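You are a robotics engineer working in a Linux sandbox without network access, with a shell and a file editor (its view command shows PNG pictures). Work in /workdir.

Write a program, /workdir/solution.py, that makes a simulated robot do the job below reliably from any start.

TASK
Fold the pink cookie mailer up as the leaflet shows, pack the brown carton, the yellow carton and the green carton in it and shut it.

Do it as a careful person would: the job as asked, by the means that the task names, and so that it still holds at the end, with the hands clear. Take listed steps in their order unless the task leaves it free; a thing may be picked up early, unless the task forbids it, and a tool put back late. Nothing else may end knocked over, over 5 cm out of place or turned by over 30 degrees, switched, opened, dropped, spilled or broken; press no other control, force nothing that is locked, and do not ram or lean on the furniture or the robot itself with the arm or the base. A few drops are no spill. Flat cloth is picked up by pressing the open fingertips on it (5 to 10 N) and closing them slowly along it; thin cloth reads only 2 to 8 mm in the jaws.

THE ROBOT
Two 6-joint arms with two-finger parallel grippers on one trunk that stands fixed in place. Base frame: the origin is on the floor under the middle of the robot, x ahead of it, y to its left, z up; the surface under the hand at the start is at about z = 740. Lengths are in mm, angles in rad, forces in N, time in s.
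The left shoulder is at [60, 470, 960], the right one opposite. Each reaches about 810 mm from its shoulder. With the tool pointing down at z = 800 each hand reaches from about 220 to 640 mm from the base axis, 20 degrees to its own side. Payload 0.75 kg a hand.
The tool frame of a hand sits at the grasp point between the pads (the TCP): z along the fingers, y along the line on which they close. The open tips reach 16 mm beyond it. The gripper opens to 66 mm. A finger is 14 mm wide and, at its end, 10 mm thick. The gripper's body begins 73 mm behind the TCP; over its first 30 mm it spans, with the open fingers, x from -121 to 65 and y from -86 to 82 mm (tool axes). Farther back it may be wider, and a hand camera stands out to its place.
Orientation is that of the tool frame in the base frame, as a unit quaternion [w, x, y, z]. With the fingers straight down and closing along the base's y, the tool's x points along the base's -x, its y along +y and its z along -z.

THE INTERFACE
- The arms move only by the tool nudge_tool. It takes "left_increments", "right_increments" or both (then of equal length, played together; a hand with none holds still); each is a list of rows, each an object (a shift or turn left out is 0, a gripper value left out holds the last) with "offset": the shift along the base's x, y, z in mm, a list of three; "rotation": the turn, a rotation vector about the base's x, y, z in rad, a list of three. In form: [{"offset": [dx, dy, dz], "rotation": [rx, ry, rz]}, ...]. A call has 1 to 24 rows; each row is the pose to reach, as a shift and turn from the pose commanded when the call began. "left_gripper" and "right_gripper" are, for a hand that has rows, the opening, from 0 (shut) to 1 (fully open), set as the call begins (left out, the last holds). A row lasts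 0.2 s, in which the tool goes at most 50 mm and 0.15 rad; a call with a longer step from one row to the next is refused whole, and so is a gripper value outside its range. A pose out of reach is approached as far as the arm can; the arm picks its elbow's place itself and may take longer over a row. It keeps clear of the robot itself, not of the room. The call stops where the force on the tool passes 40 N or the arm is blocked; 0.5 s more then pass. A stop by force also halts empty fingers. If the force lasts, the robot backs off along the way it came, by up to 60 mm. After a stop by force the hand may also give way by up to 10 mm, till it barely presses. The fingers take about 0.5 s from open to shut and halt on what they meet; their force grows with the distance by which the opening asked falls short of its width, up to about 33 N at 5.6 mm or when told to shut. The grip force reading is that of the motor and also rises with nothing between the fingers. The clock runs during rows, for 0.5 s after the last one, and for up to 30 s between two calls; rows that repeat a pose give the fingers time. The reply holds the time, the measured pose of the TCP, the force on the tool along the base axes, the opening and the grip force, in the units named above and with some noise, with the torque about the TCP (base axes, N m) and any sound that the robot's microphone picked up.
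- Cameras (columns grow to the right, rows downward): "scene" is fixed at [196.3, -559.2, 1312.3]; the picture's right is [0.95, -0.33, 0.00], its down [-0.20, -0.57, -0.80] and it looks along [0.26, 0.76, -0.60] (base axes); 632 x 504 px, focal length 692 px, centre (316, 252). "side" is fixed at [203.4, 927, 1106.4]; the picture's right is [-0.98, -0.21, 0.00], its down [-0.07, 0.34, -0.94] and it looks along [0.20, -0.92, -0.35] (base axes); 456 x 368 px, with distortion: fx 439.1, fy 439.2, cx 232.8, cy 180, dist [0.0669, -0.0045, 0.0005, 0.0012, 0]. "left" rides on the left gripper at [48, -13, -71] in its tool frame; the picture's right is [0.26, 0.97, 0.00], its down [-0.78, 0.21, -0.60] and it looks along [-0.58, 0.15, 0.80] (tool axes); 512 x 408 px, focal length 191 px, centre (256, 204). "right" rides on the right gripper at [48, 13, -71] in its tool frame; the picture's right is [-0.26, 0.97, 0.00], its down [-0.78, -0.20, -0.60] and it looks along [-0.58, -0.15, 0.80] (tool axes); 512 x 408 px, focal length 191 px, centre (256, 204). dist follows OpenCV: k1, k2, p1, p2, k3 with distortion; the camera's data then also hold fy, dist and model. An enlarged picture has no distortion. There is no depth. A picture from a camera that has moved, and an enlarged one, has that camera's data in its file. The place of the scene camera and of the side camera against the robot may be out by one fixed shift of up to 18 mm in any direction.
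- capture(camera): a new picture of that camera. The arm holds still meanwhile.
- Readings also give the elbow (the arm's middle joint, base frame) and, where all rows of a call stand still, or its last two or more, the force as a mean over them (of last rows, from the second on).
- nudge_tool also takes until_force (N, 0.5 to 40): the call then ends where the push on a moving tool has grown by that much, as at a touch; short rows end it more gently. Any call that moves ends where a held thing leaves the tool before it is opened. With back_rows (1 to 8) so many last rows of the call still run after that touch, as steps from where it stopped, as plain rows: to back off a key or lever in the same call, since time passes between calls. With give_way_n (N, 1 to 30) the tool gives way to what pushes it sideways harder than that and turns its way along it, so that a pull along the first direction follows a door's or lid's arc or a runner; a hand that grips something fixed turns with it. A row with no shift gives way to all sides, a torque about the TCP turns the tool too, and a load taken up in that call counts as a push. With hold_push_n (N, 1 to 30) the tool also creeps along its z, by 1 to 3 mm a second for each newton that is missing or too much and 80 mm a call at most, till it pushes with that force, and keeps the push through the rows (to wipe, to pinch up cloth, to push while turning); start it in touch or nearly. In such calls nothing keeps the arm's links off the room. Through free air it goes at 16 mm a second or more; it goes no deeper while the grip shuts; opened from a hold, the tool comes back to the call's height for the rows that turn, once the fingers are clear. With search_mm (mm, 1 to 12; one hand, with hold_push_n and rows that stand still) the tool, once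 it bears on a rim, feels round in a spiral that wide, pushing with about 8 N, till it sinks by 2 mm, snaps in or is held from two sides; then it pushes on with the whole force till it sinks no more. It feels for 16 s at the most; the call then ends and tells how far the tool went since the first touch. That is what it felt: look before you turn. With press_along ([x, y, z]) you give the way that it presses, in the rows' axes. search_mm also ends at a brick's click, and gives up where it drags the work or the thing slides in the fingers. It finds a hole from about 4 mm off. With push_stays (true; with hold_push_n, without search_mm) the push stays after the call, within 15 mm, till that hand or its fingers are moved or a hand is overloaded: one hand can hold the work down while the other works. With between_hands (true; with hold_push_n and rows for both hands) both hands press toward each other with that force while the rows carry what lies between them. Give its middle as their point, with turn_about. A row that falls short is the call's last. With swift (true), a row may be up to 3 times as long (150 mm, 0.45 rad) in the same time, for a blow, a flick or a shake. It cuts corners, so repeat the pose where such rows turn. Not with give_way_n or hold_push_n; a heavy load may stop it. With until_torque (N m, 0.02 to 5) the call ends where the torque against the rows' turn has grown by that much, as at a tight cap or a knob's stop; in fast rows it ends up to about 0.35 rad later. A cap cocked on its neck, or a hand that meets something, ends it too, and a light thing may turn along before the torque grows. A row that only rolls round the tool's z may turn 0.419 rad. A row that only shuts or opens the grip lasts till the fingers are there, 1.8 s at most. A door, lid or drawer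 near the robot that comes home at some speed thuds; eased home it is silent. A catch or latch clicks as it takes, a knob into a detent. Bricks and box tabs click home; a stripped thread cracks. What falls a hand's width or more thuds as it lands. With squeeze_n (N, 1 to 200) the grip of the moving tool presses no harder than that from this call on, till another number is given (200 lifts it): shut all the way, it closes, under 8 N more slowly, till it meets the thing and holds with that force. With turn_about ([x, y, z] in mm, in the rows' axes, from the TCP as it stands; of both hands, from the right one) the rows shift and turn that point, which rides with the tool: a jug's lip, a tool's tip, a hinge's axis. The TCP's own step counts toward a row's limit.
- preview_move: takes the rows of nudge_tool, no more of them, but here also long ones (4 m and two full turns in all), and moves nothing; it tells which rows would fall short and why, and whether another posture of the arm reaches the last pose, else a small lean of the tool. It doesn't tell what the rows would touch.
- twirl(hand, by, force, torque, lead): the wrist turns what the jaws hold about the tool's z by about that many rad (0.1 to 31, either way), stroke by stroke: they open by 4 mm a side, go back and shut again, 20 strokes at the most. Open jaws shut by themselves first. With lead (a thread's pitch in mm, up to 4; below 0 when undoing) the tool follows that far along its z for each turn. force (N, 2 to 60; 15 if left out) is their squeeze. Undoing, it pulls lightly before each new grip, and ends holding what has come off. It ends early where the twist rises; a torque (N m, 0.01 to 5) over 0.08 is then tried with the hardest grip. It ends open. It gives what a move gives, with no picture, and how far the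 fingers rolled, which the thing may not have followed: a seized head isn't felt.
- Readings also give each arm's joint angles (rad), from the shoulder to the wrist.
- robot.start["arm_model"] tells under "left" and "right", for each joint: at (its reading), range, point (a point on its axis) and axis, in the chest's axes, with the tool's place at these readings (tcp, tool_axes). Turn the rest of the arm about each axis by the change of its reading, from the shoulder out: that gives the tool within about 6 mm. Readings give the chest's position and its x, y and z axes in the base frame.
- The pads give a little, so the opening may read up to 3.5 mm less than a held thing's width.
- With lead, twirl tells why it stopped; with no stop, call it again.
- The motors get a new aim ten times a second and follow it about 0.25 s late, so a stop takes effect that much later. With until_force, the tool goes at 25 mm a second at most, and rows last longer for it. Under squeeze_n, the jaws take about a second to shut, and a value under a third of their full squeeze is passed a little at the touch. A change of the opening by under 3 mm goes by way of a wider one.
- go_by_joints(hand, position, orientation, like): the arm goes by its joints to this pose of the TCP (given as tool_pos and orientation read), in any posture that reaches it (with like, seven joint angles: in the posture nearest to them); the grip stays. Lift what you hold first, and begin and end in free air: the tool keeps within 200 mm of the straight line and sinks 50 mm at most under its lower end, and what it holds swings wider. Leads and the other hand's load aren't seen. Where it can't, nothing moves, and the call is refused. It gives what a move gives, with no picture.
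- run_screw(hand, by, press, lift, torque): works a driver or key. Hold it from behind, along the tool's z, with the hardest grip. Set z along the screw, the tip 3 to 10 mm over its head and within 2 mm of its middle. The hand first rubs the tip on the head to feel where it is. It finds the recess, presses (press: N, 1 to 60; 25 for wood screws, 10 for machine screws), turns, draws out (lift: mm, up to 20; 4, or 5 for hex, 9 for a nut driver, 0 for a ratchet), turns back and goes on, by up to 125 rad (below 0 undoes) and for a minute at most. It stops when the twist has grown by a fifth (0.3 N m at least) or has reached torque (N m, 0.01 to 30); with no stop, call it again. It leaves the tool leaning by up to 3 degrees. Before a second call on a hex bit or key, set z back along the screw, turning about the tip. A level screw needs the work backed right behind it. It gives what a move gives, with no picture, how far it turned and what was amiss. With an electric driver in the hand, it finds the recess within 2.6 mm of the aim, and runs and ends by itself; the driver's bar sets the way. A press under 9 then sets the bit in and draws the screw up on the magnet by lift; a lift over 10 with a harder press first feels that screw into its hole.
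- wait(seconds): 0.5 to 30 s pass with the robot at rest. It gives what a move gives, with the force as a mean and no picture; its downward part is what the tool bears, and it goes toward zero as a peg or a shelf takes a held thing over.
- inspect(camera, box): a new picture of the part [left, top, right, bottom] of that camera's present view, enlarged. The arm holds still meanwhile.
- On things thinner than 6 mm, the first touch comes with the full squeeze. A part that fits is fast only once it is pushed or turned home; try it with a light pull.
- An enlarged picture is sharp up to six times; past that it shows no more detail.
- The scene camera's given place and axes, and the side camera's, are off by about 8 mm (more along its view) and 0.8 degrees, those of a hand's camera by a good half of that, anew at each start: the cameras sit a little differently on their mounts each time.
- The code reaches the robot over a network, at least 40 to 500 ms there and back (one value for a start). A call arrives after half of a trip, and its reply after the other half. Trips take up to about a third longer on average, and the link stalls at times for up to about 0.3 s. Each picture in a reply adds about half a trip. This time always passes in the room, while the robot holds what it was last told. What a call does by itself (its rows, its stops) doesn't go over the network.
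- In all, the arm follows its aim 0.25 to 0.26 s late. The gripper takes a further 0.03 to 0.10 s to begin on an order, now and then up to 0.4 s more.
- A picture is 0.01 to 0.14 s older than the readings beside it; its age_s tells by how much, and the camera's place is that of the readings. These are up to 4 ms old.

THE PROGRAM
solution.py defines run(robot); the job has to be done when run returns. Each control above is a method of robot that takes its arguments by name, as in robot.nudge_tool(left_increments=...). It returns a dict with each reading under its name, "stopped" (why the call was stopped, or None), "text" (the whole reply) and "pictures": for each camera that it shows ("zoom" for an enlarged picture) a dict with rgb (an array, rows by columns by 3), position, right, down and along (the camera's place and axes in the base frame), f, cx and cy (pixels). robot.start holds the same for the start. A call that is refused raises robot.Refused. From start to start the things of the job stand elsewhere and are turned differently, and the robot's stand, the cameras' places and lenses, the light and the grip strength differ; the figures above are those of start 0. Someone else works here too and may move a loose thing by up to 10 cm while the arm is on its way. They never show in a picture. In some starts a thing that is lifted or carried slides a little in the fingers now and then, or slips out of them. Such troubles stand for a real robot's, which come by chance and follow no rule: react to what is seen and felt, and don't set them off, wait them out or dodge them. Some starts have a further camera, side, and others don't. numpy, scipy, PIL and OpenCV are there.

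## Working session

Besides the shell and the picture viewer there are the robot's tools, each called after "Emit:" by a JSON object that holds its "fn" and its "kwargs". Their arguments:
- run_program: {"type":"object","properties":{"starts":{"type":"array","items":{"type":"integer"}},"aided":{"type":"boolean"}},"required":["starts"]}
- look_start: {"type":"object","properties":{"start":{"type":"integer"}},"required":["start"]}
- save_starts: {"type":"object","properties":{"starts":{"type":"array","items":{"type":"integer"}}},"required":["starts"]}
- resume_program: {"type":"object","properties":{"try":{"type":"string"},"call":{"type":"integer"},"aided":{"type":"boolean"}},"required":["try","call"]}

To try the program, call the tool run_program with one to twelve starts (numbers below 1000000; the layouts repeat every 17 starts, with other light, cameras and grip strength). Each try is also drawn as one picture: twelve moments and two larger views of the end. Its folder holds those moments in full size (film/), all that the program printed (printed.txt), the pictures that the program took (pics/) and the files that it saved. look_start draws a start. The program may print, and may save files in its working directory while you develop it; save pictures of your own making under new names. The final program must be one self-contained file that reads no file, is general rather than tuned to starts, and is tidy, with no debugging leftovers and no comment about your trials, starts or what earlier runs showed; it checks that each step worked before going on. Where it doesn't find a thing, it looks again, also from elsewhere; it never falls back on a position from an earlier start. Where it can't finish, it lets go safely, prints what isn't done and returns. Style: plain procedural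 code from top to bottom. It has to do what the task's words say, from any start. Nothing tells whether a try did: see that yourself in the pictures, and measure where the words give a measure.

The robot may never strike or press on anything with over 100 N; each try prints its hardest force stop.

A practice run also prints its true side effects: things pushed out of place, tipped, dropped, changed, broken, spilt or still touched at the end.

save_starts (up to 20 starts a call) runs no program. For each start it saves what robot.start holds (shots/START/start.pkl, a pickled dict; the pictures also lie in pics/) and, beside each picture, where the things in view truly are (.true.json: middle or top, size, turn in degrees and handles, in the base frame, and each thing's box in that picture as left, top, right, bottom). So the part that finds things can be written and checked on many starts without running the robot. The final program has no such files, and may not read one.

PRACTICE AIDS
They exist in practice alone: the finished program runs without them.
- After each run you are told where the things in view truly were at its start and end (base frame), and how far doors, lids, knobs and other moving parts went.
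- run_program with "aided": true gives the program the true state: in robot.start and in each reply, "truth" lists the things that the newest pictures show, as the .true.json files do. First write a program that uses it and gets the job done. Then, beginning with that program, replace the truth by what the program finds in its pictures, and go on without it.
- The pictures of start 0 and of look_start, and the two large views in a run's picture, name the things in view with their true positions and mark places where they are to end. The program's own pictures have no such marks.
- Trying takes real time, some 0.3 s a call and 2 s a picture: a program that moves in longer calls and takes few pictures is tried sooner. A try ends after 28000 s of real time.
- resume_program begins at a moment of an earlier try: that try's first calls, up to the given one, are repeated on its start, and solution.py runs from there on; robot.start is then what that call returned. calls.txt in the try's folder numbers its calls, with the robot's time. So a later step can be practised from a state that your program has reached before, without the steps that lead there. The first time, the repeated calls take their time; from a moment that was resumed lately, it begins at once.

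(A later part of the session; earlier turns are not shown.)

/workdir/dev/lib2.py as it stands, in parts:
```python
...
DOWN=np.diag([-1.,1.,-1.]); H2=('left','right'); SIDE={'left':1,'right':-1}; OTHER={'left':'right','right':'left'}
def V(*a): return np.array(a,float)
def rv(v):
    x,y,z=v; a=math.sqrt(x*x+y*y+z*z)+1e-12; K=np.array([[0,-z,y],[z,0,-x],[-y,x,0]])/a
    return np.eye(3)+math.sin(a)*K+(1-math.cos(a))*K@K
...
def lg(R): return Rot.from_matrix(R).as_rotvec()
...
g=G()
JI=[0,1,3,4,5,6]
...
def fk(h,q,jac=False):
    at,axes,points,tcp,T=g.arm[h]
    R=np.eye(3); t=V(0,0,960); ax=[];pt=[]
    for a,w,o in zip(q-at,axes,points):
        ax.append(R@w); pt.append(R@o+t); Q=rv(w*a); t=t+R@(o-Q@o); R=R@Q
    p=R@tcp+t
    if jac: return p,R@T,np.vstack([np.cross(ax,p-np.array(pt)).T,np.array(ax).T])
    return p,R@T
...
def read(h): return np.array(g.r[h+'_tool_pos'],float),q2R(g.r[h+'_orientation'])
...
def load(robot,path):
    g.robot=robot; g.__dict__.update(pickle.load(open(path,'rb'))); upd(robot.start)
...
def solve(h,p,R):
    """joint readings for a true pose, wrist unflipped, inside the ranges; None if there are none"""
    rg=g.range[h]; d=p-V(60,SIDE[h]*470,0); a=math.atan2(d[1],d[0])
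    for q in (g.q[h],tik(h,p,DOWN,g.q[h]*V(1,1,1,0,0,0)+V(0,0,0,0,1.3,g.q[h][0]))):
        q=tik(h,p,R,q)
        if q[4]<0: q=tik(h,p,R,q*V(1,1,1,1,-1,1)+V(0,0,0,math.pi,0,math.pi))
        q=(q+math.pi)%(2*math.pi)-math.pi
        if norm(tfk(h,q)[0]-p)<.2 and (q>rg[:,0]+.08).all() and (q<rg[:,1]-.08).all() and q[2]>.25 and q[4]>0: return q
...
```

Emit:
{"fn": "run_program", "kwargs": {"starts": [12,14]}}

```text
start 12: the program ran to its end; ended at 293 s after 165 calls; force stops 0; side effects: none; picture: runs/030_start12/film.png
truly, at the start (base frame, mm): pink cookie mailer middle [359.0, 110.0, 741.0], turned -81.0 degrees; brown carton middle [499.0, -126.0, 754.0], turned -180.0 degrees; pink cookie mailer inside top [363.0, 111.0, 743.0], turned -81.0 degrees; yellow carton middle [381.0, -163.0, 754.0], turned 39.0 degrees; green carton middle [273.0, -218.0, 754.0], turned 24.0 degrees; orange star disc middle [368.0, -436.0, 760.0], turned -90.0 degrees; blue clover disc middle [448.0, -436.0, 760.0], turned -90.0 degrees; pink cookie mailer right inner wall middle [386.0, -74.0, 741.0], turned to -0.0 degrees (shut 90.0, open 0.0); wooden disc rest middle [368.0, -436.0, 749.0], turned -90.0 degrees; yellow flower disc middle [288.0, -436.0, 760.0], turned -90.0 degrees; pink cookie mailer right wall top middle [382.0, -43.0, 741.0], turned to -0.0 degrees (shut 90.0, open 0.0); pink cookie mailer front wall middle [279.0, 99.0, 741.0], turned to 0.0 degrees (shut 90.0, open 0.0); red press knob middle [543.0, -436.0, 754.0], turned -90.0 degrees; pink cookie mailer left front ear middle [264.0, 210.0, 741.0], turned to -0.0 degrees (shut 90.0, open 0.0); pink cookie mailer right outer wall middle [377.0, -11.0, 741.0], turned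 to -0.0 degrees (shut 90.0, open 0.0); pink cookie mailer right front ear middle [297.0, -12.0, 741.0], turned to -0.0 degrees (shut 90.0, open 0.0)
truly, at the end (base frame, mm): pink cookie mailer middle [359.0, 110.0, 741.0], turned -81.0 degrees; brown carton middle [499.0, -126.0, 754.0], turned -180.0 degrees; pink cookie mailer inside top [363.0, 111.0, 743.0], turned -81.0 degrees; yellow carton middle [381.0, -163.0, 754.0], turned 39.0 degrees; green carton middle [273.0, -218.0, 754.0], turned 24.0 degrees; pink cookie mailer front wall middle [279.0, 99.0, 741.0], turned to 0.0 degrees (shut 90.0, open 0.0); pink cookie mailer right front ear middle [297.0, -12.0, 741.0], turned to -0.0 degrees (shut 90.0, open 0.0); pink cookie mailer right outer wall middle [377.0, -11.0, 741.0], turned to -0.0 degrees (shut 90.0, open 0.0); pink cookie mailer right wall top middle [382.0, -43.0, 741.0], turned to -0.0 degrees (shut 90.0, open 0.0); pink cookie mailer right inner wall middle [386.0, -74.0, 741.0], turned to -0.0 degrees (shut 90.0, open 0.0); orange star disc middle [368.0, -436.0, 760.0], turned -90.0 degrees; blue clover disc middle [448.0, -436.0, 760.0], turned -90.0 degrees; pink cookie mailer right back ear middle [454.0, 11.0, 741.0], turned to 0.0 degrees (shut 90.0, open 0.0); pink cookie mailer back wall middle [438.0, 122.0, 741.0], turned to -0.0 degrees (shut 90.0, open 0.0); wooden disc rest middle [368.0, -436.0, 749.0], turned -90.0 degrees; pink cookie mailer left front ear middle [264.0, 210.0, 741.0], turned to -0.0 degrees (shut 90.0, open 0.0)
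truly, parts that move: pink cookie mailer right inner wall turns from 90 (shut) to 0 (open) degrees: -0 at the start, -0 to -0 on the way, -0 at the end; pink cookie mailer right wall top turns from 90 (shut) to 0 (open) degrees: -0 at the start, -0 to -0 on the way, -0 at the end; pink cookie mailer front wall turns from 90 (shut) to 0 (open) degrees: 0 at the start, 0 to 0 on the way, 0 at the end; pink cookie mailer left front ear turns from 90 (shut) to 0 (open) degrees: -0 at the start, -0 to -0 on the way, -0 at the end; pink cookie mailer right outer wall turns from 90 (shut) to 0 (open) degrees: -0 at the start, -0 to -0 on the way, -0 at the end; pink cookie mailer right front ear turns from 90 (shut) to 0 (open) degrees: -0 at the start, -0 to -0 on the way, -0 at the end; pink cookie mailer left inner wall turns from 90 (shut) to 0 (open) degrees: -0 at the start, -0 to -0 on the way, -0 at the end; pink cookie mailer left wall top turns from 90 (shut) to 0 (open) degrees: -0 at the start, -0 to -0 on the way, -0 at the end

start 14: the program ran to its end; ended at 246 s after 165 calls; force stops 0; side effects: none; picture: runs/030_start14/film.png
truly, at the start (base frame, mm): pink cookie mailer middle [331.0, 133.0, 741.0], turned -111.0 degrees; brown carton middle [431.0, -188.0, 754.0], turned -133.0 degrees; pink cookie mailer inside top [335.0, 131.0, 743.0], turned -111.0 degrees; yellow carton middle [548.0, -126.0, 754.0], turned -36.0 degrees; green carton middle [317.0, -140.0, 754.0], turned 71.0 degrees; pink cookie mailer left outer wall middle [374.0, 247.0, 741.0], turned to -0.0 degrees (shut 90.0, open 0.0); pink cookie mailer left back ear middle [445.0, 210.0, 741.0], turned to 0.0 degrees (shut 90.0, open 0.0); pink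 cookie mailer back wall middle [406.0, 104.0, 741.0], turned to -0.0 degrees (shut 90.0, open 0.0); pink cookie mailer left wall top middle [386.0, 278.0, 741.0], turned to -0.0 degrees (shut 90.0, open 0.0); pink cookie mailer left front ear middle [297.0, 266.0, 741.0], turned to -0.0 degrees (shut 90.0, open 0.0); pink cookie mailer front wall middle [256.0, 161.0, 741.0], turned to 0.0 degrees (shut 90.0, open 0.0); pink cookie mailer left inner wall middle [397.0, 307.0, 741.0], turned to -0.0 degrees (shut 90.0, open 0.0); pink cookie mailer left lid wing middle [517.0, 173.0, 741.0], turned to 0.0 degrees (shut 90.0, open 0.0); pink cookie mailer lid middle [480.0, 76.0, 741.0], turned to -0.0 degrees (shut 90.0, open 0.0); pink cookie mailer right back ear middle [365.0, 0.0, 741.0], turned to 0.0 degrees (shut 90.0, open 0.0); pink cookie mailer right outer wall middle [287.0, 18.0, 741.0], turned to -0.0 degrees (shut 90.0, open 0.0)
truly, at the end (base frame, mm): pink cookie mailer middle [331.0, 133.0, 741.0], turned -111.0 degrees; brown carton middle [431.0, -188.0, 754.0], turned -133.0 degrees; pink cookie mailer inside top [335.0, 131.0, 743.0], turned -111.0 degrees; yellow carton middle [548.0, -126.0, 754.0], turned -36.0 degrees; green carton middle [317.0, -140.0, 754.0], turned 71.0 degrees; yellow flower disc middle [288.0, -336.0, 760.0], turned -90.0 degrees; pink cookie mailer right back ear middle [365.0, 0.0, 741.0], turned to 0.0 degrees (shut 90.0, open 0.0); pink cookie mailer right outer wall middle [287.0, 18.0, 741.0], turned to -0.0 degrees (shut 90.0, open 0.0); orange star disc middle [368.0, -336.0, 760.0], turned -90.0 degrees; pink cookie mailer right wall top middle [276.0, -12.0, 741.0], turned to -0.0 degrees (shut 90.0,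 open 0.0); wooden disc rest middle [368.0, -336.0, 749.0], turned -90.0 degrees; pink cookie mailer right inner wall middle [265.0, -41.0, 741.0], turned to -0.0 degrees (shut 90.0, open 0.0); pink cookie mailer right lid wing middle [444.0, -20.0, 741.0], turned to 0.0 degrees (shut 90.0, open 0.0); pink cookie mailer right front ear middle [217.0, 56.0, 741.0], turned to -0.0 degrees (shut 90.0, open 0.0); pink cookie mailer back wall middle [406.0, 104.0, 741.0], turned to -0.0 degrees (shut 90.0, open 0.0); blue clover disc middle [448.0, -336.0, 760.0], turned -90.0 degrees
truly, parts that move: pink cookie mailer left outer wall turns from 90 (shut) to 0 (open) degrees: -0 at the start, -0 to -0 on the way, -0 at the end; pink cookie mailer left back ear turns from 90 (shut) to 0 (open) degrees: 0 at the start, 0 to 0 on the way, 0 at the end; pink cookie mailer back wall turns from 90 (shut) to 0 (open) degrees: -0 at the start, -0 to -0 on the way, -0 at the end; pink cookie mailer left wall top turns from 90 (shut) to 0 (open) degrees: -0 at the start, -0 to -0 on the way, -0 at the end; pink cookie mailer left front ear turns from 90 (shut) to 0 (open) degrees: -0 at the start, -0 to -0 on the way, -0 at the end; pink cookie mailer front wall turns from 90 (shut) to 0 (open) degrees: 0 at the start, 0 to 0 on the way, 0 at the end; pink cookie mailer left inner wall turns from 90 (shut) to 0 (open) degrees: -0 at the start, -0 to -0 on the way, -0 at the end; pink cookie mailer left lid wing turns from 90 (shut) to 0 (open) degrees: 0 at the start, 0 to 0 on the way, 0 at the end
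```

```bash
cd /workdir/dev && cat > an7.py <<'E'
exec(open('lib2.py').read())
def grav(h,q):
    at,axes,points,tcp,T=g.arm[h]; R=np.eye(3); t=V(0,0,960); ax=[];pt=[]
    for a,w,o in zip(q-at,axes,points):
        ax.append(R@w); pt.append(R@o+t); Q=rv(w*a); t=t+R@(o-Q@o); R=R@Q
    p=R@tcp+t; R=R@T
    ms=[(1,.8,(pt[1]+pt[2])/2),(2,.35,(pt[2]+pt[3])/2),(3,.4,(pt[3]+pt[4])/2),(4,.12,pt[5]),(5,.55,p+R@V(-12,0,-115))]
    return np.array([sum(ax[j]@np.cross(c-pt[j],V(0,0,-9.81e-3*m)) for k,m,c in ms if k>=j) for j in range(6)])
if __name__=='__main__':
  for s in (12,14):
    g.arm,log=pickle.load(open(f'../runs/030_start{s}/log.pkl','rb'))
    idx=[i for i,e in enumerate(log) if e[0]=='slow']
    for h in H2:
        B=[];F=[];T=[];FAR=[];ST=[]
        for i in idx:
            e=lambda k:(log[k][2][h]-log[k][3][h])*1000
            sg=np.sign(log[i][2][h]-log[i+1][2][h]); b=(e(i)+e(i+1))/2; f=(e(i)-e(i+1))/2*sg
            B.append(b);F.append(f);T.append(grav(h,log[i][3][h])); FAR.append((e(i-1)-b)*np.sign(log[i-1][2][h]-log[i-2][2][h]) if i>1 else f)
            ST.append([((log[i+k][3][h]-log[i+1][3][h])*sg*1000) for k in range(2,9)])
        B,F,T,FAR=map(np.array,(B,F,T,FAR)); print(s,h)
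        for j in range(6):
            X=np.c_[np.ones(16),T[:,j]]; a=np.linalg.lstsq(X,B[:,j],rcond=None)[0]; X2=np.c_[np.ones(16),abs(T[:,j])]; c=np.linalg.lstsq(X2,F[:,j],rcond=None)[0]
            print(' j',j,'tau %.1f..%.1f'%(T[:,j].min(),T[:,j].max()),'b',a,'sd %.1f->%.1f'%(B[:,j].std(),(B[:,j]-X@a).std()),'F',c,'mean %.1f sd %.1f->%.1f'%(F[:,j].mean(),F[:,j].std(),(F[:,j]-X2@c).std()),'far %.1f sd %.1f'%(FAR[:,j].mean(),FAR[:,j].std()),'steps',np.mean(ST,0)[:,j])
        if h=='left' and s==12: print(np.c_[T[:,1],B[:,1],F[:,1],np.array(ST)[:,:,1]][:8])
E
python3 an7.py
```

```text
12 left
 j 0 tau 0.0..0.0 b [3.4 0. ] sd 7.1->7.1 F [3.6 0. ] mean 3.6 sd 1.2->1.2 far 3.6 sd 2.7 steps [-0.5  0.2  2.6  5.6  8.2 11.4 14.2]
 j 1 tau 2.0..8.0 b [22.6 -4.2] sd 9.9->7.5 F [8.4 1.6] mean 17.2 sd 3.8->3.0 far 16.2 sd 4.2 steps [-0.8 -1.1 -1.6 -1.6 -0.5  1.2  5. ]
 j 2 tau 2.2..3.4 b [-1.9 -1.7] sd 10.4->10.4 F [ 6.6 -0.2] mean 5.9 sd 3.9->3.9 far 8.6 sd 4.8 steps [-1.4 -0.8  2.4  5.1  9.  14.9 20. ]
 j 3 tau -0.3..0.0 b [-18.5 -75.8] sd 22.2->20.7 F [  5.5 -13.3] mean 3.7 sd 3.1->2.9 far 4.5 sd 4.0 steps [-1.7 -0.1  1.   4.6  7.2 10.4 14.5]
 j 4 tau -0.3..0.3 b [ -7.2 -24.8] sd 16.2->15.7 F [4.4 3.9] mean 4.9 sd 3.5->3.5 far 6.5 sd 3.2 steps [-2.4 -2.4  0.   2.5  5.8  9.  11. ]
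 j 5 tau -0.0..0.0 b [  10.3 -468.1] sd 24.3->22.5 F [  5.  -99.8] mean 3.2 sd 4.0->3.8 far 3.5 sd 5.3 steps [-0.9  1.8  5.5  5.7  8.  11.7 15. ]
[[  2.   26.3  13.1  -2.1  -2.   -2.6   0.4   6.   10.4  17.5]
 [  6.4   4.9  17.6  -1.5  -1.6  -1.8  -2.1  -1.3  -0.4   2.1]
 [  4.8   6.1  14.2   0.9   0.6  -0.2  -0.7   1.2   4.1   7.5]
 [  8.  -12.1  26.5  -2.7  -2.9  -6.3  -5.2  -4.4  -9.1  -7.6]
 [  5.4   3.7  20.6  -0.2  -1.4  -1.3  -1.3  -2.    1.2   8.6]
 [  6.9 -10.8  18.2  -0.2  -1.3  -0.3  -2.5  -0.4  -0.6   4. ]
 [  4.4  -1.4  15.3  -1.9  -2.4  -3.1  -3.4   1.2   5.7  10.3]
 [  7.4   0.6  15.2  -1.3  -0.4  -1.9  -2.3  -0.8  -1.    0.3]]
12 right
 j 0 tau 0.0..0.0 b [2.5 0. ] sd 6.3->6.3 F [3.4 0. ] mean 3.4 sd 1.3->1.3 far 4.6 sd 4.1 steps [-0.5  0.6  4.1  6.5 10.  12.1 15.1]
 j 1 tau 1.5..8.4 b [25.9 -5.1] sd 11.5->5.9 F [8.  1.6] mean 16.5 sd 3.8->2.2 far 16.6 sd 5.6 steps [-1.2 -1.1 -1.3 -0.7  0.5  2.9  7.6]
 j 2 tau 2.3..3.5 b [ 6.3 -4.3] sd 6.4->6.3 F [21.5 -4.9] mean 7.5 sd 3.1->2.7 far 9.9 sd 5.9 steps [-1.1 -0.6  0.2  4.7  8.  12.7 17.4]
 j 3 tau -0.3..0.1 b [3.8 5.1] sd 15.8->15.8 F [ 3.3 -5.1] mean 2.4 sd 2.9->2.8 far 2.1 sd 5.3 steps [-0.6  1.3  3.5  6.4  9.7 12.  15.7]
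 j 4 tau -0.3..0.2 b [-5.  11.3] sd 9.9->9.8 F [ 5.5 -3. ] mean 5.1 sd 2.6->2.6 far 5.3 sd 4.8 steps [-2.9 -2.3  0.3  2.9  6.8  8.2 12. ]
 j 5 tau -0.0..0.0 b [  -0.9 -269. ] sd 16.0->15.2 F [3.6 4.8] mean 3.6 sd 3.0->3.0 far 2.3 sd 6.0 steps [ 0.2  2.3  5.8  9.3 11.2 13.1 16.2]
14 left
 j 0 tau 0.0..0.0 b [4.5 0. ] sd 4.5->4.5 F [3.1 0. ] mean 3.1 sd 1.1->1.1 far 3.0 sd 1.9 steps [-0.4  0.3  2.5  6.2  8.8 11.9 14.9]
 j 1 tau 3.7..8.2 b [30.  -5.7] sd 10.4->6.8 F [12.2  0.9] mean 17.8 sd 3.5->3.3 far 18.2 sd 4.8 steps [-1.7 -1.7 -1.6 -1.3 -1.2 -0.7  2.6]
 j 2 tau 2.2..3.4 b [-15.8   3.5] sd 8.1->8.0 F [18.7 -3.9] mean 7.3 sd 2.5->2.2 far 10.7 sd 3.9 steps [-1.9 -0.9  0.9  4.6  9.1 13.8 18.2]
 j 3 tau -0.4..0.1 b [-2.9 28.5] sd 15.4->14.9 F [2.3 6.2] mean 3.6 sd 2.2->2.1 far 3.4 sd 3.7 steps [-1.1  0.5  3.4  3.9  6.9 10.4 13.9]
 j 4 tau -0.3..0.3 b [-11.   -7.3] sd 11.2->11.1 F [2.5 4.3] mean 3.0 sd 2.5->2.5 far 5.3 sd 3.8 steps [-0.6 -1.1  2.7  5.1  8.6 11.3 13.2]
 j 5 tau -0.0..0.0 b [  15.4 -645.9] sd 17.1->14.2 F [ 1.2 55. ] mean 2.4 sd 3.0->2.9 far 2.6 sd 4.9 steps [-0.1 -0.3  5.7  8.1 10.2 12.1 17.1]
14 right
 j 0 tau 0.0..0.0 b [3.1 0. ] sd 4.2->4.2 F [2.8 0. ] mean 2.8 sd 1.0->1.0 far 3.7 sd 2.2 steps [-0.1  1.2  3.6  6.6  9.2 12.8 15.4]
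 j 1 tau 3.9..7.9 b [25.7 -3.9] sd 7.7->5.9 F [15.2  0.3] mean 17.2 sd 3.0->3.0 far 17.0 sd 4.0 steps [-0.9 -0.9 -1.4 -1.2 -1.   0.   1.6]
 j 2 tau 2.2..3.4 b [ 1.2 -5.3] sd 3.8->3.4 F [10.7 -1.2] mean 7.4 sd 2.4->2.4 far 8.0 sd 4.3 steps [-0.6 -0.9  0.8  3.7  7.4 11.9 16.4]
 j 3 tau -0.3..0.3 b [-18.6 -50.5] sd 17.6->15.8 F [ 5.1 -8.7] mean 3.5 sd 3.9->3.8 far 3.4 sd 4.1 steps [-1.   1.1  5.9  7.   7.3 11.9 14.7]
 j 4 tau -0.3..0.4 b [  2.4 -12.6] sd 7.8->7.4 F [ 4.3 -0. ] mean 4.3 sd 2.3->2.3 far 4.9 sd 4.2 steps [-2.4 -1.8  0.2  2.8  7.5  9.1 13. ]
 j 5 tau -0.0..0.1 b [ 5.7 22.3] sd 21.3->21.2 F [  1.1 -21.2] mean 0.6 sd 4.4->4.4 far 5.2 sd 6.5 steps [-0.6  2.5  5.1  7.4 11.9 13.1 18. ]
```

```bash
cd /workdir/dev && cat > an8.py <<'E'
exec(open('an7.py').read().split("if __name__")[0])
for s in (12,14):
    g.arm,log=pickle.load(open(f'../runs/030_start{s}/log.pkl','rb'))
    idx=[i for i,e in enumerate(log) if e[0]=='slow']
    for h in H2:
        Y=[];A=[]
        for i in idx:
            e=lambda k:(log[k][2][h]-log[k][3][h])*1000
            b=(e(i)+e(i+1))/2; q=(log[i][3][h]+log[i+1][3][h])/2; p,R,J=fk(h,q,True); Ji=np.linalg.inv(J)
            Y.append(b); A.append(dict(c=np.eye(6),t=Ji[:,:3]*1000,r=Ji[:,3:]@R,rb=Ji[:,3:],g=np.diag(grav(h,q)),q=np.diag(q),tt=Ji[:,:3]@R*1000))
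            if s==12 and h=='left': print(q*57.3,b,'cart',J[:3]@b/1000,J[3:]@b)
        Y=np.concatenate(Y)
        for keys in (['c','g'],['t','r','g'],['c','t','r','g'],['c','t','r','g','q'],['c','t','r','g','rb','tt']):
            X=np.vstack([np.hstack([a[k] for k in keys]) for a in A]); x=np.linalg.solve(X.T@X+np.eye(X.shape[1])*.01,X.T@Y); print(s,h,keys,(Y-X@x).reshape(-1,6).std(0))
E
python3 an8.py
```

```text
[ 22.8 -19.4 146.9  35.2  34.7  63.8] [ -8.6  26.3  -4.3  34.4  -4.2 -46. ] cart [ 2.4 -1.5 -3.8] [-6.8  6.6 -8.6]
[44.3 28.9 96.2 56.9 44.4 35.3] [ -1.1   4.9 -24.   -3.   12.8  -2.4] cart [ 3.1 -4.1  5.1] [-11.5  -7.7 -11.1]
[ 15.7  10.6 113.9  13.9  51.6 106.6] [ -6.7   6.1 -11.1  23.5  -0.2 -27.5] cart [ 3.9 -2.2  1.4] [-19.2  -5.4  -6.9]
[ 59.7  49.9  50.2  21.3  75.8 122.6] [ -8.5 -12.1 -10.8  24.4   1.7 -20.6] cart [ 2.6 -3.4 12.1] [-36.    4.9  -7. ]
[ 16.1  18.  104.1  26.8  71.6  47.1] [  1.2   3.7 -12.    0.3   4.9  -7.3] cart [ 2.5 -1.4  1.5] [-4.6 -6.  -9.3]
[ 54.9  29.4  79.5   2.1  56.4 -14.3] [  7.1 -10.8  -1.9 -26.  -16.4  20.6] cart [ 3.  -3.1  7.1] [-12.  -32.3   5. ]
[ 13.5   7.8 125.7  56.9  35.9 -50.3] [ 10.7  -1.4 -10.7 -18.4 -20.4  16.8] cart [ 4.5 -1.3  2. ] [ 15.  -18.9   2.3]
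[42.7 37.8 73.4 37.6 54.7 23. ] [  1.2   0.6 -24.7 -10.4  10.1   5.1] cart [ 3.1 -3.   6.9] [ -4.9 -14.   -6.6]
[ 28.8  16.5 105.7  -9.8  41.2 -20.1] [  8.2  -5.1   2.4 -35.5 -19.1  36.2] cart [ 3.5 -1.5  3.3] [  3.2 -30.9   4.5]
[55.8 38.6 67.7 -0.1 81.6 -5.6] [  9.   -9.5  -8.7 -19.7  -7.2  11. ] cart [ 2.2 -4.2  6.8] [ -9.6 -31.2  -3.7]
[  1.4  16.8 118.4  51.3  71.7 -72.6] [ 10.1  -9.7   2.8  -0.6 -28.3  -3.5] cart [ 2.7 -1.8 -0.5] [ 14.8 -27.7   2.8]
[ 46.6  27.3  87.6  24.   52.  -14. ] [  7.   -4.4 -12.5 -20.2  -4.2  17. ] cart [ 2.4 -3.2  5.3] [ -1.  -21.2   1.5]
[ 13.7  10.1 129.7  85.7  35.5  16.5] [ -5.2  12.  -14.1  -2.9  18.3  -8.7] cart [ 2.7 -1.5  0.6] [ -8.9  -3.8 -14.4]
[ 44.4  36.1  72.5  22.4  52.  -23.5] [  6.7  -9.5  -1.4 -16.3 -17.7  10.5] cart [ 2.1 -3.   6.1] [ -6.9 -27.    3.8]
[ 29.1  -1.1 124.6   5.1  48.  -73.4] [ 11.8  -9.7  18.2 -17.1 -45.8  21.3] cart [ 2.  -2.1 -0.7] [ -5.8 -37.7   3.1]
[ 62.9  16.4 103.7 -14.8  34.5 -12.6] [ 11.4  -4.8   3.3 -55.2 -17.9  58.1] cart [ 1.3 -3.3  4.1] [-15.1 -30.3   8.5]
12 left ['c', 'g'] [ 7.1  7.5 10.4 20.4 15.7 23. ]
12 left ['t', 'r', 'g'] [1.7 2.7 2.6 3.  2.5 3.1]
12 left ['c', 't', 'r', 'g'] [1.7 2.6 2.6 2.8 2.5 3. ]
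12 left ['c', 't', 'r', 'g', 'q'] [1.4 2.5 2.6 2.8 2.6 2.9]
12 left ['c', 't', 'r', 'g', 'rb', 'tt'] [1.4 2.3 2.5 2.6 2.5 3. ]
12 right ['c', 'g'] [ 6.3  5.8  6.3 15.8  9.8 15.4]
12 right ['t', 'r', 'g'] [1.  3.7 4.3 3.8 3.  4.4]
12 right ['c', 't', 'r', 'g'] [1.  3.6 4.2 3.6 3.  4.4]
12 right ['c', 't', 'r', 'g', 'q'] [1.  3.4 4.  3.7 2.8 3.7]
12 right ['c', 't', 'r', 'g', 'rb', 'tt'] [1.6 3.2 2.4 2.6 2.2 2.6]
14 left ['c', 'g'] [ 4.5  6.8  8.  14.9 11.1 16. ]
14 left ['t', 'r', 'g'] [1.  3.6 3.  2.5 3.3 3.4]
14 left ['c', 't', 'r', 'g'] [1.2 3.5 2.9 2.3 3.3 3.1]
14 left ['c', 't', 'r', 'g', 'q'] [1.1 3.4 2.9 2.4 3.1 2.9]
14 left ['c', 't', 'r', 'g', 'rb', 'tt'] [1.4 3.4 2.9 2.  3.1 3.1]
14 right ['c', 'g'] [ 4.2  5.9  3.4 15.7  7.4 21.3]
14 right ['t', 'r', 'g'] [0.8 4.4 2.3 2.4 1.9 3.2]
14 right ['c', 't', 'r', 'g'] [0.9 3.9 2.2 1.8 1.9 2.7]
14 right ['c', 't', 'r', 'g', 'q'] [0.8 3.8 2.2 1.8 1.9 2.6]
14 right ['c', 't', 'r', 'g', 'rb', 'tt'] [1.1 3.6 2.2 1.6 1.8 2.4]
```

```bash
cd /workdir/dev && cat > an9.py <<'E'
exec(open('an7.py').read().split("if __name__")[0])
for s in (12,14):
    g.arm,log=pickle.load(open(f'../runs/030_start{s}/log.pkl','rb'))
    am,l2=pickle.load(open(f'../runs/012_start{s}/log.pkl','rb'))
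    st=pickle.load(open(f'../shots/{s}/start.pkl','rb')); print([st[h+k] for h in H2 for k in ('_tool_pos','_orientation')])
    for h in H2:
        D=[];idle=[]
        for e in l2:
            g.r=e['r']; q=np.array(g.r[h+'_joint angles'])[JI]; p,R=read(h); a,T=fk(h,q)
            if e['h']==h: D.append(np.r_[p-a,1000*lg(R@T.T)])
            else: idle.append(np.r_[p,1000*lg(R@DOWN.T),q*1000])
        print(h,np.mean(D,0),np.std(D,0),'idle',np.std(idle,0)*10)
        print('  wait',[np.round((log[i][3][h]-log[i-1][3][h])*1000,1).tolist() for i,e in enumerate(log) if e[0]=='wait'])
        idx=[i for i,e in enumerate(log) if e[0]=='slow']; Y=[];A=[]
        for i in idx:
            e=lambda k:(log[k][2][h]-log[k][3][h])*1000
            b=(e(i)+e(i+1))/2; q=(log[i][3][h]+log[i+1][3][h])/2; p,R,J=fk(h,q,True); Ji=np.linalg.inv(J)
            Y.append(b); A.append(np.hstack([Ji[:,:3]*1000,Ji[:,3:]@R,np.diag(grav(h,q))[:,1:5]]))
        X=np.vstack(A); x=np.linalg.lstsq(X,np.concatenate(Y),rcond=None)[0]; print('  t',x[:3],'r',x[3:6],'g',x[6:])
E
python3 an9.py
```

```text
[[267.0, 114.0, 1070.0], [-0.003, 0.0, 1.0, 0.005], [382.7, -246.6, 991.5], [-0.004, 0.0, 1.0, -0.003]]
left [ 0.   0.1 -0.1  0.3  0.2  0. ] [0.3 0.3 0.3 1.2 0.9 0.9] idle [ 1.2  1.8 11.5  5.5 41.2  0.   0.  38.   9.8  0.   7.8  7.4]
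  wait [[2.6, 2.1, 1.3, -1.1, 1.8, 2.1], [0.1, -1.3, -4.0, -0.6, 0.3, 1.7], [1.7, -3.2, -4.4, 0.7, 5.8, -1.3], [1.3, -4.4, 5.4, 1.4, 2.4, 1.9]]
  t [-0.3  0.1 -6.9] r [-18.8   9.7   2.2] g [ -2.9  -2.6 -22.4  -9.5]
right [ 0.1  0.   0.   0.2 -0.  -0.5] [0.4 0.3 0.4 1.2 1.3 1.1] idle [ 4.8  2.6  6.7 11.5 20.7 10.  11.9 32.7  8.4  0.   9.   9.7]
  wait [[0.9, -0.7, 4.6, -1.6, -2.9, 0.4], [0.4, -2.1, -2.5, 0.7, -1.0, -0.1], [0.5, -2.5, -1.0, 0.5, -3.2, 0.4], [-0.4, -1.5, 2.6, 2.5, 3.5, -4.4]]
  t [-0.3  0.2 -7.4] r [10.5 14.3  0.3] g [ -3.7  -1.7 -14.   -9.5]
[[380.2, 174.4, 987.7], [-0.004, 0.001, 1.0, 0.004], [273.9, -95.0, 1066.7], [-0.002, -0.001, 1.0, -0.005]]
left [-0.1  0.1 -0.   0.1  0.2  0. ] [0.3 0.2 0.3 1.  1.  1.4] idle [ 2.1  1.2 13.7  9.9 44.2  0.   3.2 41.1  9.5  8.6  7.4  0. ]
  wait [[0.1, -2.3, 2.9, -0.6, -1.0, -1.0], [0.7, 1.6, -4.7, -0.9, 2.3, 1.1], [1.3, 0.2, -2.7, -0.8, -1.9, 0.9], [-0.7, 0.6, 2.8, 0.8, -1.4, 1.6]]
  t [-1.6  0.5 -8.4] r [-13.4  16.5   2. ] g [ -3.   -3.6 -15.2 -13.9]
right [ 0.   0.   0.1  0.4  0.1 -0. ] [0.3 0.3 0.4 1.2 1.1 1.3] idle [ 3.4  1.8  9.8 15.9 38.5  7.4  7.4 43.8 12.4  5.5  6.8  0. ]
  wait [[1.5, -3.0, 7.9, 0.6, -2.1, -2.3], [-0.0, 0.7, -3.8, -7.1, 2.9, 8.7], [1.0, -1.2, 1.2, 2.2, -4.5, -2.4], [0.8, 3.8, -1.6, -6.4, 4.1, 8.1]]
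  t [-0.6  0.5 -7.7] r [16.8  8.9  0.6] g [-3.  -3.1 -4.6 -9.3]
```

```bash
cd /workdir; ls; ls dev runs; wc -l dev/*.py; cat dev/lib2.py
```

```text
__pycache__
dev
pics
runs
shots
solution.py
start0
v
dev:
an.py
an2.py
an3.py
an4.py
an5.py
an6.py
an7.py
an8.py
an9.py
cal.pkl
cal2.py
chk.py
e.py
fit0.py
geo.py
lib0.py
lib1.py
lib2.py
mk.sh
model.py
outl.py
sh.sh
sheet.py
top.py
util.py
vis1.py

runs:
002_start0
003_start12
004_start12
004_start5
005_start12
006_start12
007_start12
008_start12
009_start12
010_start12
011_start12
012_start12
012_start14
012_start5
013_start12
014_start12
015_start12
016_start12
017_start12
018_start12
019_start12
020_start12
021_start12
022_start12
023_start12
024_start12
025_start12
026_start12
027_start12
028_start12
028_start14
028_start5
029_start12
029_start14
030_start12
030_start14
   18 dev/an.py
   14 dev/an2.py
   27 dev/an3.py
   13 dev/an4.py
   32 dev/an5.py
   23 dev/an6.py
   24 dev/an7.py
   14 dev/an8.py
   19 dev/an9.py
   70 dev/cal2.py
    8 dev/chk.py
   29 dev/e.py
   37 dev/fit0.py
   15 dev/geo.py
   80 dev/lib0.py
  147 dev/lib1.py
  173 dev/lib2.py
   48 dev/model.py
   17 dev/outl.py
   14 dev/sheet.py
   13 dev/top.py
   21 dev/util.py
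   64 dev/vis1.py
  920 total
import math, pickle, time
import cv2
import numpy as np
from scipy.optimize import least_squares
from scipy.spatial.transform import Rotation as Rot
np.set_printoptions(precision=1, suppress=True, linewidth=200)
DOWN=np.diag([-1.,1.,-1.]); H2=('left','right'); SIDE={'left':1,'right':-1}; OTHER={'left':'right','right':'left'}
def V(*a): return np.array(a,float)
def rv(v):
    x,y,z=v; a=math.sqrt(x*x+y*y+z*z)+1e-12; K=np.array([[0,-z,y],[z,0,-x],[-y,x,0]])/a
    return np.eye(3)+math.sin(a)*K+(1-math.cos(a))*K@K
def rx(d): return rv([math.radians(d),0,0])
def ry(d): return rv([0,math.radians(d),0])
def rz(d): return rv([0,0,math.radians(d)])
def q2R(q): return Rot.from_quat([q[1],q[2],q[3],q[0]]).as_matrix()
def lg(R): return Rot.from_matrix(R).as_rotvec()
def norm(v): return float(np.linalg.norm(v))
def sin(d): return math.sin(math.radians(d))
def cos(d): return math.cos(math.radians(d))
class G: pass
g=G()
JI=[0,1,3,4,5,6]
FR=V(3,11,7.5,3.5,4,2.5)*1e-3
def fk(h,q,jac=False):
    at,axes,points,tcp,T=g.arm[h]
    R=np.eye(3); t=V(0,0,960); ax=[];pt=[]
    for a,w,o in zip(q-at,axes,points):
        ax.append(R@w); pt.append(R@o+t); Q=rv(w*a); t=t+R@(o-Q@o); R=R@Q
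    p=R@tcp+t
    if jac: return p,R@T,np.vstack([np.cross(ax,p-np.array(pt)).T,np.array(ax).T])
    return p,R@T
def ik(h,p,R,q):
    q=np.array(q,float)
    for _ in range(40):
        a,T,J=fk(h,q,True); e=np.r_[p-a,200*lg(R@T.T)]; J[3:]*=200
        if norm(e)<.02: break
        d=np.linalg.solve(J.T@J+np.eye(6)*10,J.T@e); q+=d*min(1,.4/np.abs(d).max())
    return q
def tfk(h,q,k=None):
    k=g.k[h] if k is None else k; p,R=fk(h,q+k[:6]); return p+k[12:15],R
def tik(h,p,R,q): k=g.k[h]; return ik(h,p-k[12:15],R,q+k[:6])-k[:6]
def read(h): return np.array(g.r[h+'_tool_pos'],float),q2R(g.r[h+'_orientation'])
def jq(h): return ik(h,*read(h),np.array(g.r[h+'_joint angles'])[JI])
def meas(h): return tfk(h,jq(h))
def force(h): return np.array(g.r[h+'_contact_force'])
def cam_axes(c): return np.array([c['right'],c['down'],c['along']])
def init(robot):
    g.robot=robot; g.T={}; g.n=0
    upd(robot.start); g.arm={}; g.range={}; g.mount={}
    g.cams={k:{a:b for a,b in v.items() if a!='rgb'}|{'shape':v['rgb'].shape} for k,v in robot.start['pictures'].items()}
    for h in H2:
        m=robot.start['arm_model'][h]; ax=np.array(m['axis'])[JI]; U,_,W=np.linalg.svd(np.array(m['tool_axes']).T)
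        g.arm[h]=(np.array(m['at'])[JI],ax/np.linalg.norm(ax,axis=1)[:,None],np.array(m['point'])[JI],np.array(m['tcp']),U@W)
        g.range[h]=np.array(m['range'])[JI]; p,R=read(h); c=g.cams[h]; g.mount[h]=(R.T@(c['position']-p),cam_axes(c)@R)
    g.k={h:np.zeros(15) for h in H2}
    g.cmd={h:read(h) for h in H2}; g.aim=dict(g.cmd); g.q={h:jq(h) for h in H2}
    g.b={h:np.zeros(6) for h in H2}; g.s={h:np.zeros(6) for h in H2}; g.w={h:66. for h in H2}
def save(tag):
    d={k:v for k,v in g.__dict__.items() if k not in('robot','r')}
    pickle.dump(d,open('state_%s.pkl'%tag,'wb')); print('SAVED',tag,'call',g.n,'t',g.r['t'])
def load(robot,path):
    g.robot=robot; g.__dict__.update(pickle.load(open(path,'rb'))); upd(robot.start)
def call(name,**kw):
    r=getattr(g.robot,name)(**kw); g.n+=1; return upd(r)
def upd(r):
    if 'left_tool_pos' in r: g.r=r
    for x in r.get('truth') or []: g.T[x['name'].replace('pink cookie mailer ','')]=x|{'n':g.n}
    return r
def tip(h,side=0):
    p,R=meas(h); return p+R@V(0,side*g.r[h+'_grip_width']/2,14)
def tob(P): return (P-g.B[0])@g.B[1]
def tow(P): return np.asarray(P,float)@g.B[1].T+g.B[0]
def show(h,tag='',side=0):
    p,R=meas(h); cp,cR=g.aim[h]
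    print(g.n,tag,h[0],'tip',tob(tip(h,side)),'err',g.B[1].T@(p-cp),'F',g.B[1].T@force(h),'w',g.r[h+'_grip_width'],g.r[h+'_grasp_force'],(g.r['stopped'] or '')[:90])
def short(k): return ''.join(w[0] for w in k.split()) if k!='lid' else k
def angles(tag=''):
    m=g.T['pink cookie mailer']
    print(g.n,tag,'ANG',' '.join('%s=%.0f%s'%(short(k),v['now'],'' if v['n']>=g.n-1 else '?') for k,v in sorted(g.T.items()) if 'now' in v and abs(v['now'])>.5),m['centre'],m['yaw']+90,m['tilt'])
def frame():
    m=g.T['pink cookie mailer']; d=getattr(g,'dB',(V(0,0,0),0)); g.B=(V(*m['centre'][:2],740)+d[0],rz(m['yaw']+90+d[1]))
def rows(ps,grip=None,free=True,**kw):
    """ps: hand -> list of true poses."""
    n=max(len(v) for v in ps.values()); C={}
    for h,v in ps.items():
        C[h]=[]; q=g.q[h]; s=g.s[h]
        for p,R in v+[v[-1]]*(n-len(v)):
            q2=tik(h,p,R,q); s=np.clip(s+(q2-q)/.002,-1,1); q=q2
            C[h].append(fk(h,q+g.b[h]+FR*s))
        g.q[h]=q; g.s[h]=s; g.aim[h]=v[-1]
    D={h:[] for h in C}
    for i in range(n):
        a={h:(C[h][i-1] if i else g.cmd[h],C[h][i]) for h in C}; m=max(len(line(*a[h],48,.145)) for h in C)
        for h in C: D[h]+=line(*a[h],n=m)
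    C=D
    for i in range(0,len(C[h]),24):
        a={}
        for h,v in C.items():
            v=v[i:i+24]; p0,R0=g.cmd[h]
            a[h+'_increments']=[{'offset':(p-p0).tolist(),'rotation':lg(R@R0.T).tolist()} for p,R in v]
            if grip and h in grip: a[h+'_gripper']=grip[h]/66; g.w[h]=grip[h]
            g.cmd[h]=v[-1]
        r=call('nudge_tool',**a,**kw)
        x=extra(r)
        if x: print('   >',x[:300])
        if r['stopped']:
            print('STOP',r['stopped'])
            for h in ps: g.cmd[h]=read(h); g.aim[h]=meas(h); g.q[h]=jq(h); g.s[h]=np.zeros(6)
            if 'until_force' not in kw and not getattr(g,'tolerate',0): raise SystemError(r['stopped'])
            return r
    for h in ps:
        if free is True or (free and h in free):
            q=jq(h); e=g.q[h]-q; g.b[h]=np.clip(g.b[h]+.8*np.clip(e,-.02,.02),-.035,.035); g.q[h]=q
    return r
def line(a,b,step=30,turn=.11,n=None):
    w=lg(b[1]@a[1].T); n=n or max(1,math.ceil(norm(b[0]-a[0])/step),math.ceil(norm(w)/turn))
    return [(a[0]+(b[0]-a[0])*k/n,rv(w*k/n)@a[1]) for k in range(1,n+1)]
def path(h,wps,step=30):
    out=[];a=g.aim[h]
    for b in wps: out+=line(a,b,step); a=b
    return out
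def P(h,t,R,side=0,w=None):
    """TCP pose that puts a fingertip at t (box frame), R in the box frame"""
    R=g.B[1]@R; w=g.w[h] if w is None else w
    return tow(t)-R@V(0,side*w/2,14),R
def go(h,wps,step=30,grip=None,**kw):
    if isinstance(wps,tuple): wps=[wps]
    return rows({h:path(h,wps,step)},None if grip is None else {h:grip},**kw)
def go2(l,r,step=30,grip=None,**kw):
    if isinstance(l,tuple): l=[l]
    if isinstance(r,tuple): r=[r]
    return rows({'left':path('left',l,step),'right':path('right',r,step)},grip,**kw)
def settle(h,tol=1.,n=3):
    for _ in range(n):
        if norm(meas(h)[0]-g.aim[h][0])<tol: break
        rows({h:[g.aim[h]]})
def proj(c,P):
    d=np.asarray(P,float)-c['position']; z=d@c['along']
    return np.stack([c['cx']+c['f']*(d@c['right'])/z,c['cy']+c['f']*(d@c['down'])/z],-1)
def zoom(cam,t,mm=100):
    X=tow(t); c=g.cams[cam]
    if cam in H2: c=hand_cam(cam,jq(cam),c,g.k[cam])
    q=proj(c,X); s=mm*c['f']/((X-c['position'])@c['along']); H,W=c['shape'][:2]
    b=[max(0,q[0]-s),max(0,q[1]-s*.8),min(W,q[0]+s),min(H,q[1]+s*.8)]
    return call('inspect',camera=cam,box=[int(x) for x in b])
def look(tag='',t=(0,0,30),mm=200,cam='scene'):
    zoom(cam,t,mm); angles(tag)
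def cap(cam): return call('capture',camera=cam)
def run(robot):
    try: main(robot)
    except SystemError as e:
        print('ABORT',e); [show(h) for h in H2]; look('abort')
def extra(r): return ' | '.join(l for l in r['text'].split('\n') if l and not l.startswith(('t:','left_','right_','chest','left joints','right joints','stops so')))
def resync(h):
    q=jq(h); g.q[h]=q; g.aim[h]=meas(h); g.cmd[h]=fk(h,q+g.b[h]+FR*g.s[h])
def hand_cam(h,q,c,k):
    """the hand camera's true place for joint readings q under the corrections k"""
    p,R=tfk(h,q,k); m,A=g.mount[h]; A=A@rv(k[9:12]).T@R.T
    return dict(c,position=p+R@(m+k[6:9]),right=A[0],down=A[1],along=A[2])
def solve(h,p,R):
    """joint readings for a true pose, wrist unflipped, inside the ranges; None if there are none"""
    rg=g.range[h]; d=p-V(60,SIDE[h]*470,0); a=math.atan2(d[1],d[0])
    for q in (g.q[h],tik(h,p,DOWN,g.q[h]*V(1,1,1,0,0,0)+V(0,0,0,0,1.3,g.q[h][0]))):
        q=tik(h,p,R,q)
        if q[4]<0: q=tik(h,p,R,q*V(1,1,1,1,-1,1)+V(0,0,0,math.pi,0,math.pi))
        q=(q+math.pi)%(2*math.pi)-math.pi
        if norm(tfk(h,q)[0]-p)<.2 and (q>rg[:,0]+.08).all() and (q<rg[:,1]-.08).all() and q[2]>.25 and q[4]>0: return q
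def jpath(h,goal,q0=None):
    q0=g.q[h] if q0 is None else q0; q=solve(h,*goal)
    if q is None: raise SystemError('out of reach %s %s'%(h,goal[0]))
    n=max(1,math.ceil(np.abs((q-q0)*V(1.6,1.6,1.3,1,1,1)).max()/.12))
    return [tfk(h,q0+(q-q0)*k/n) for k in range(1,n+1)]
def goj(h,goal,grip=None): return rows({h:jpath(h,goal)},None if grip is None else {h:grip})
```

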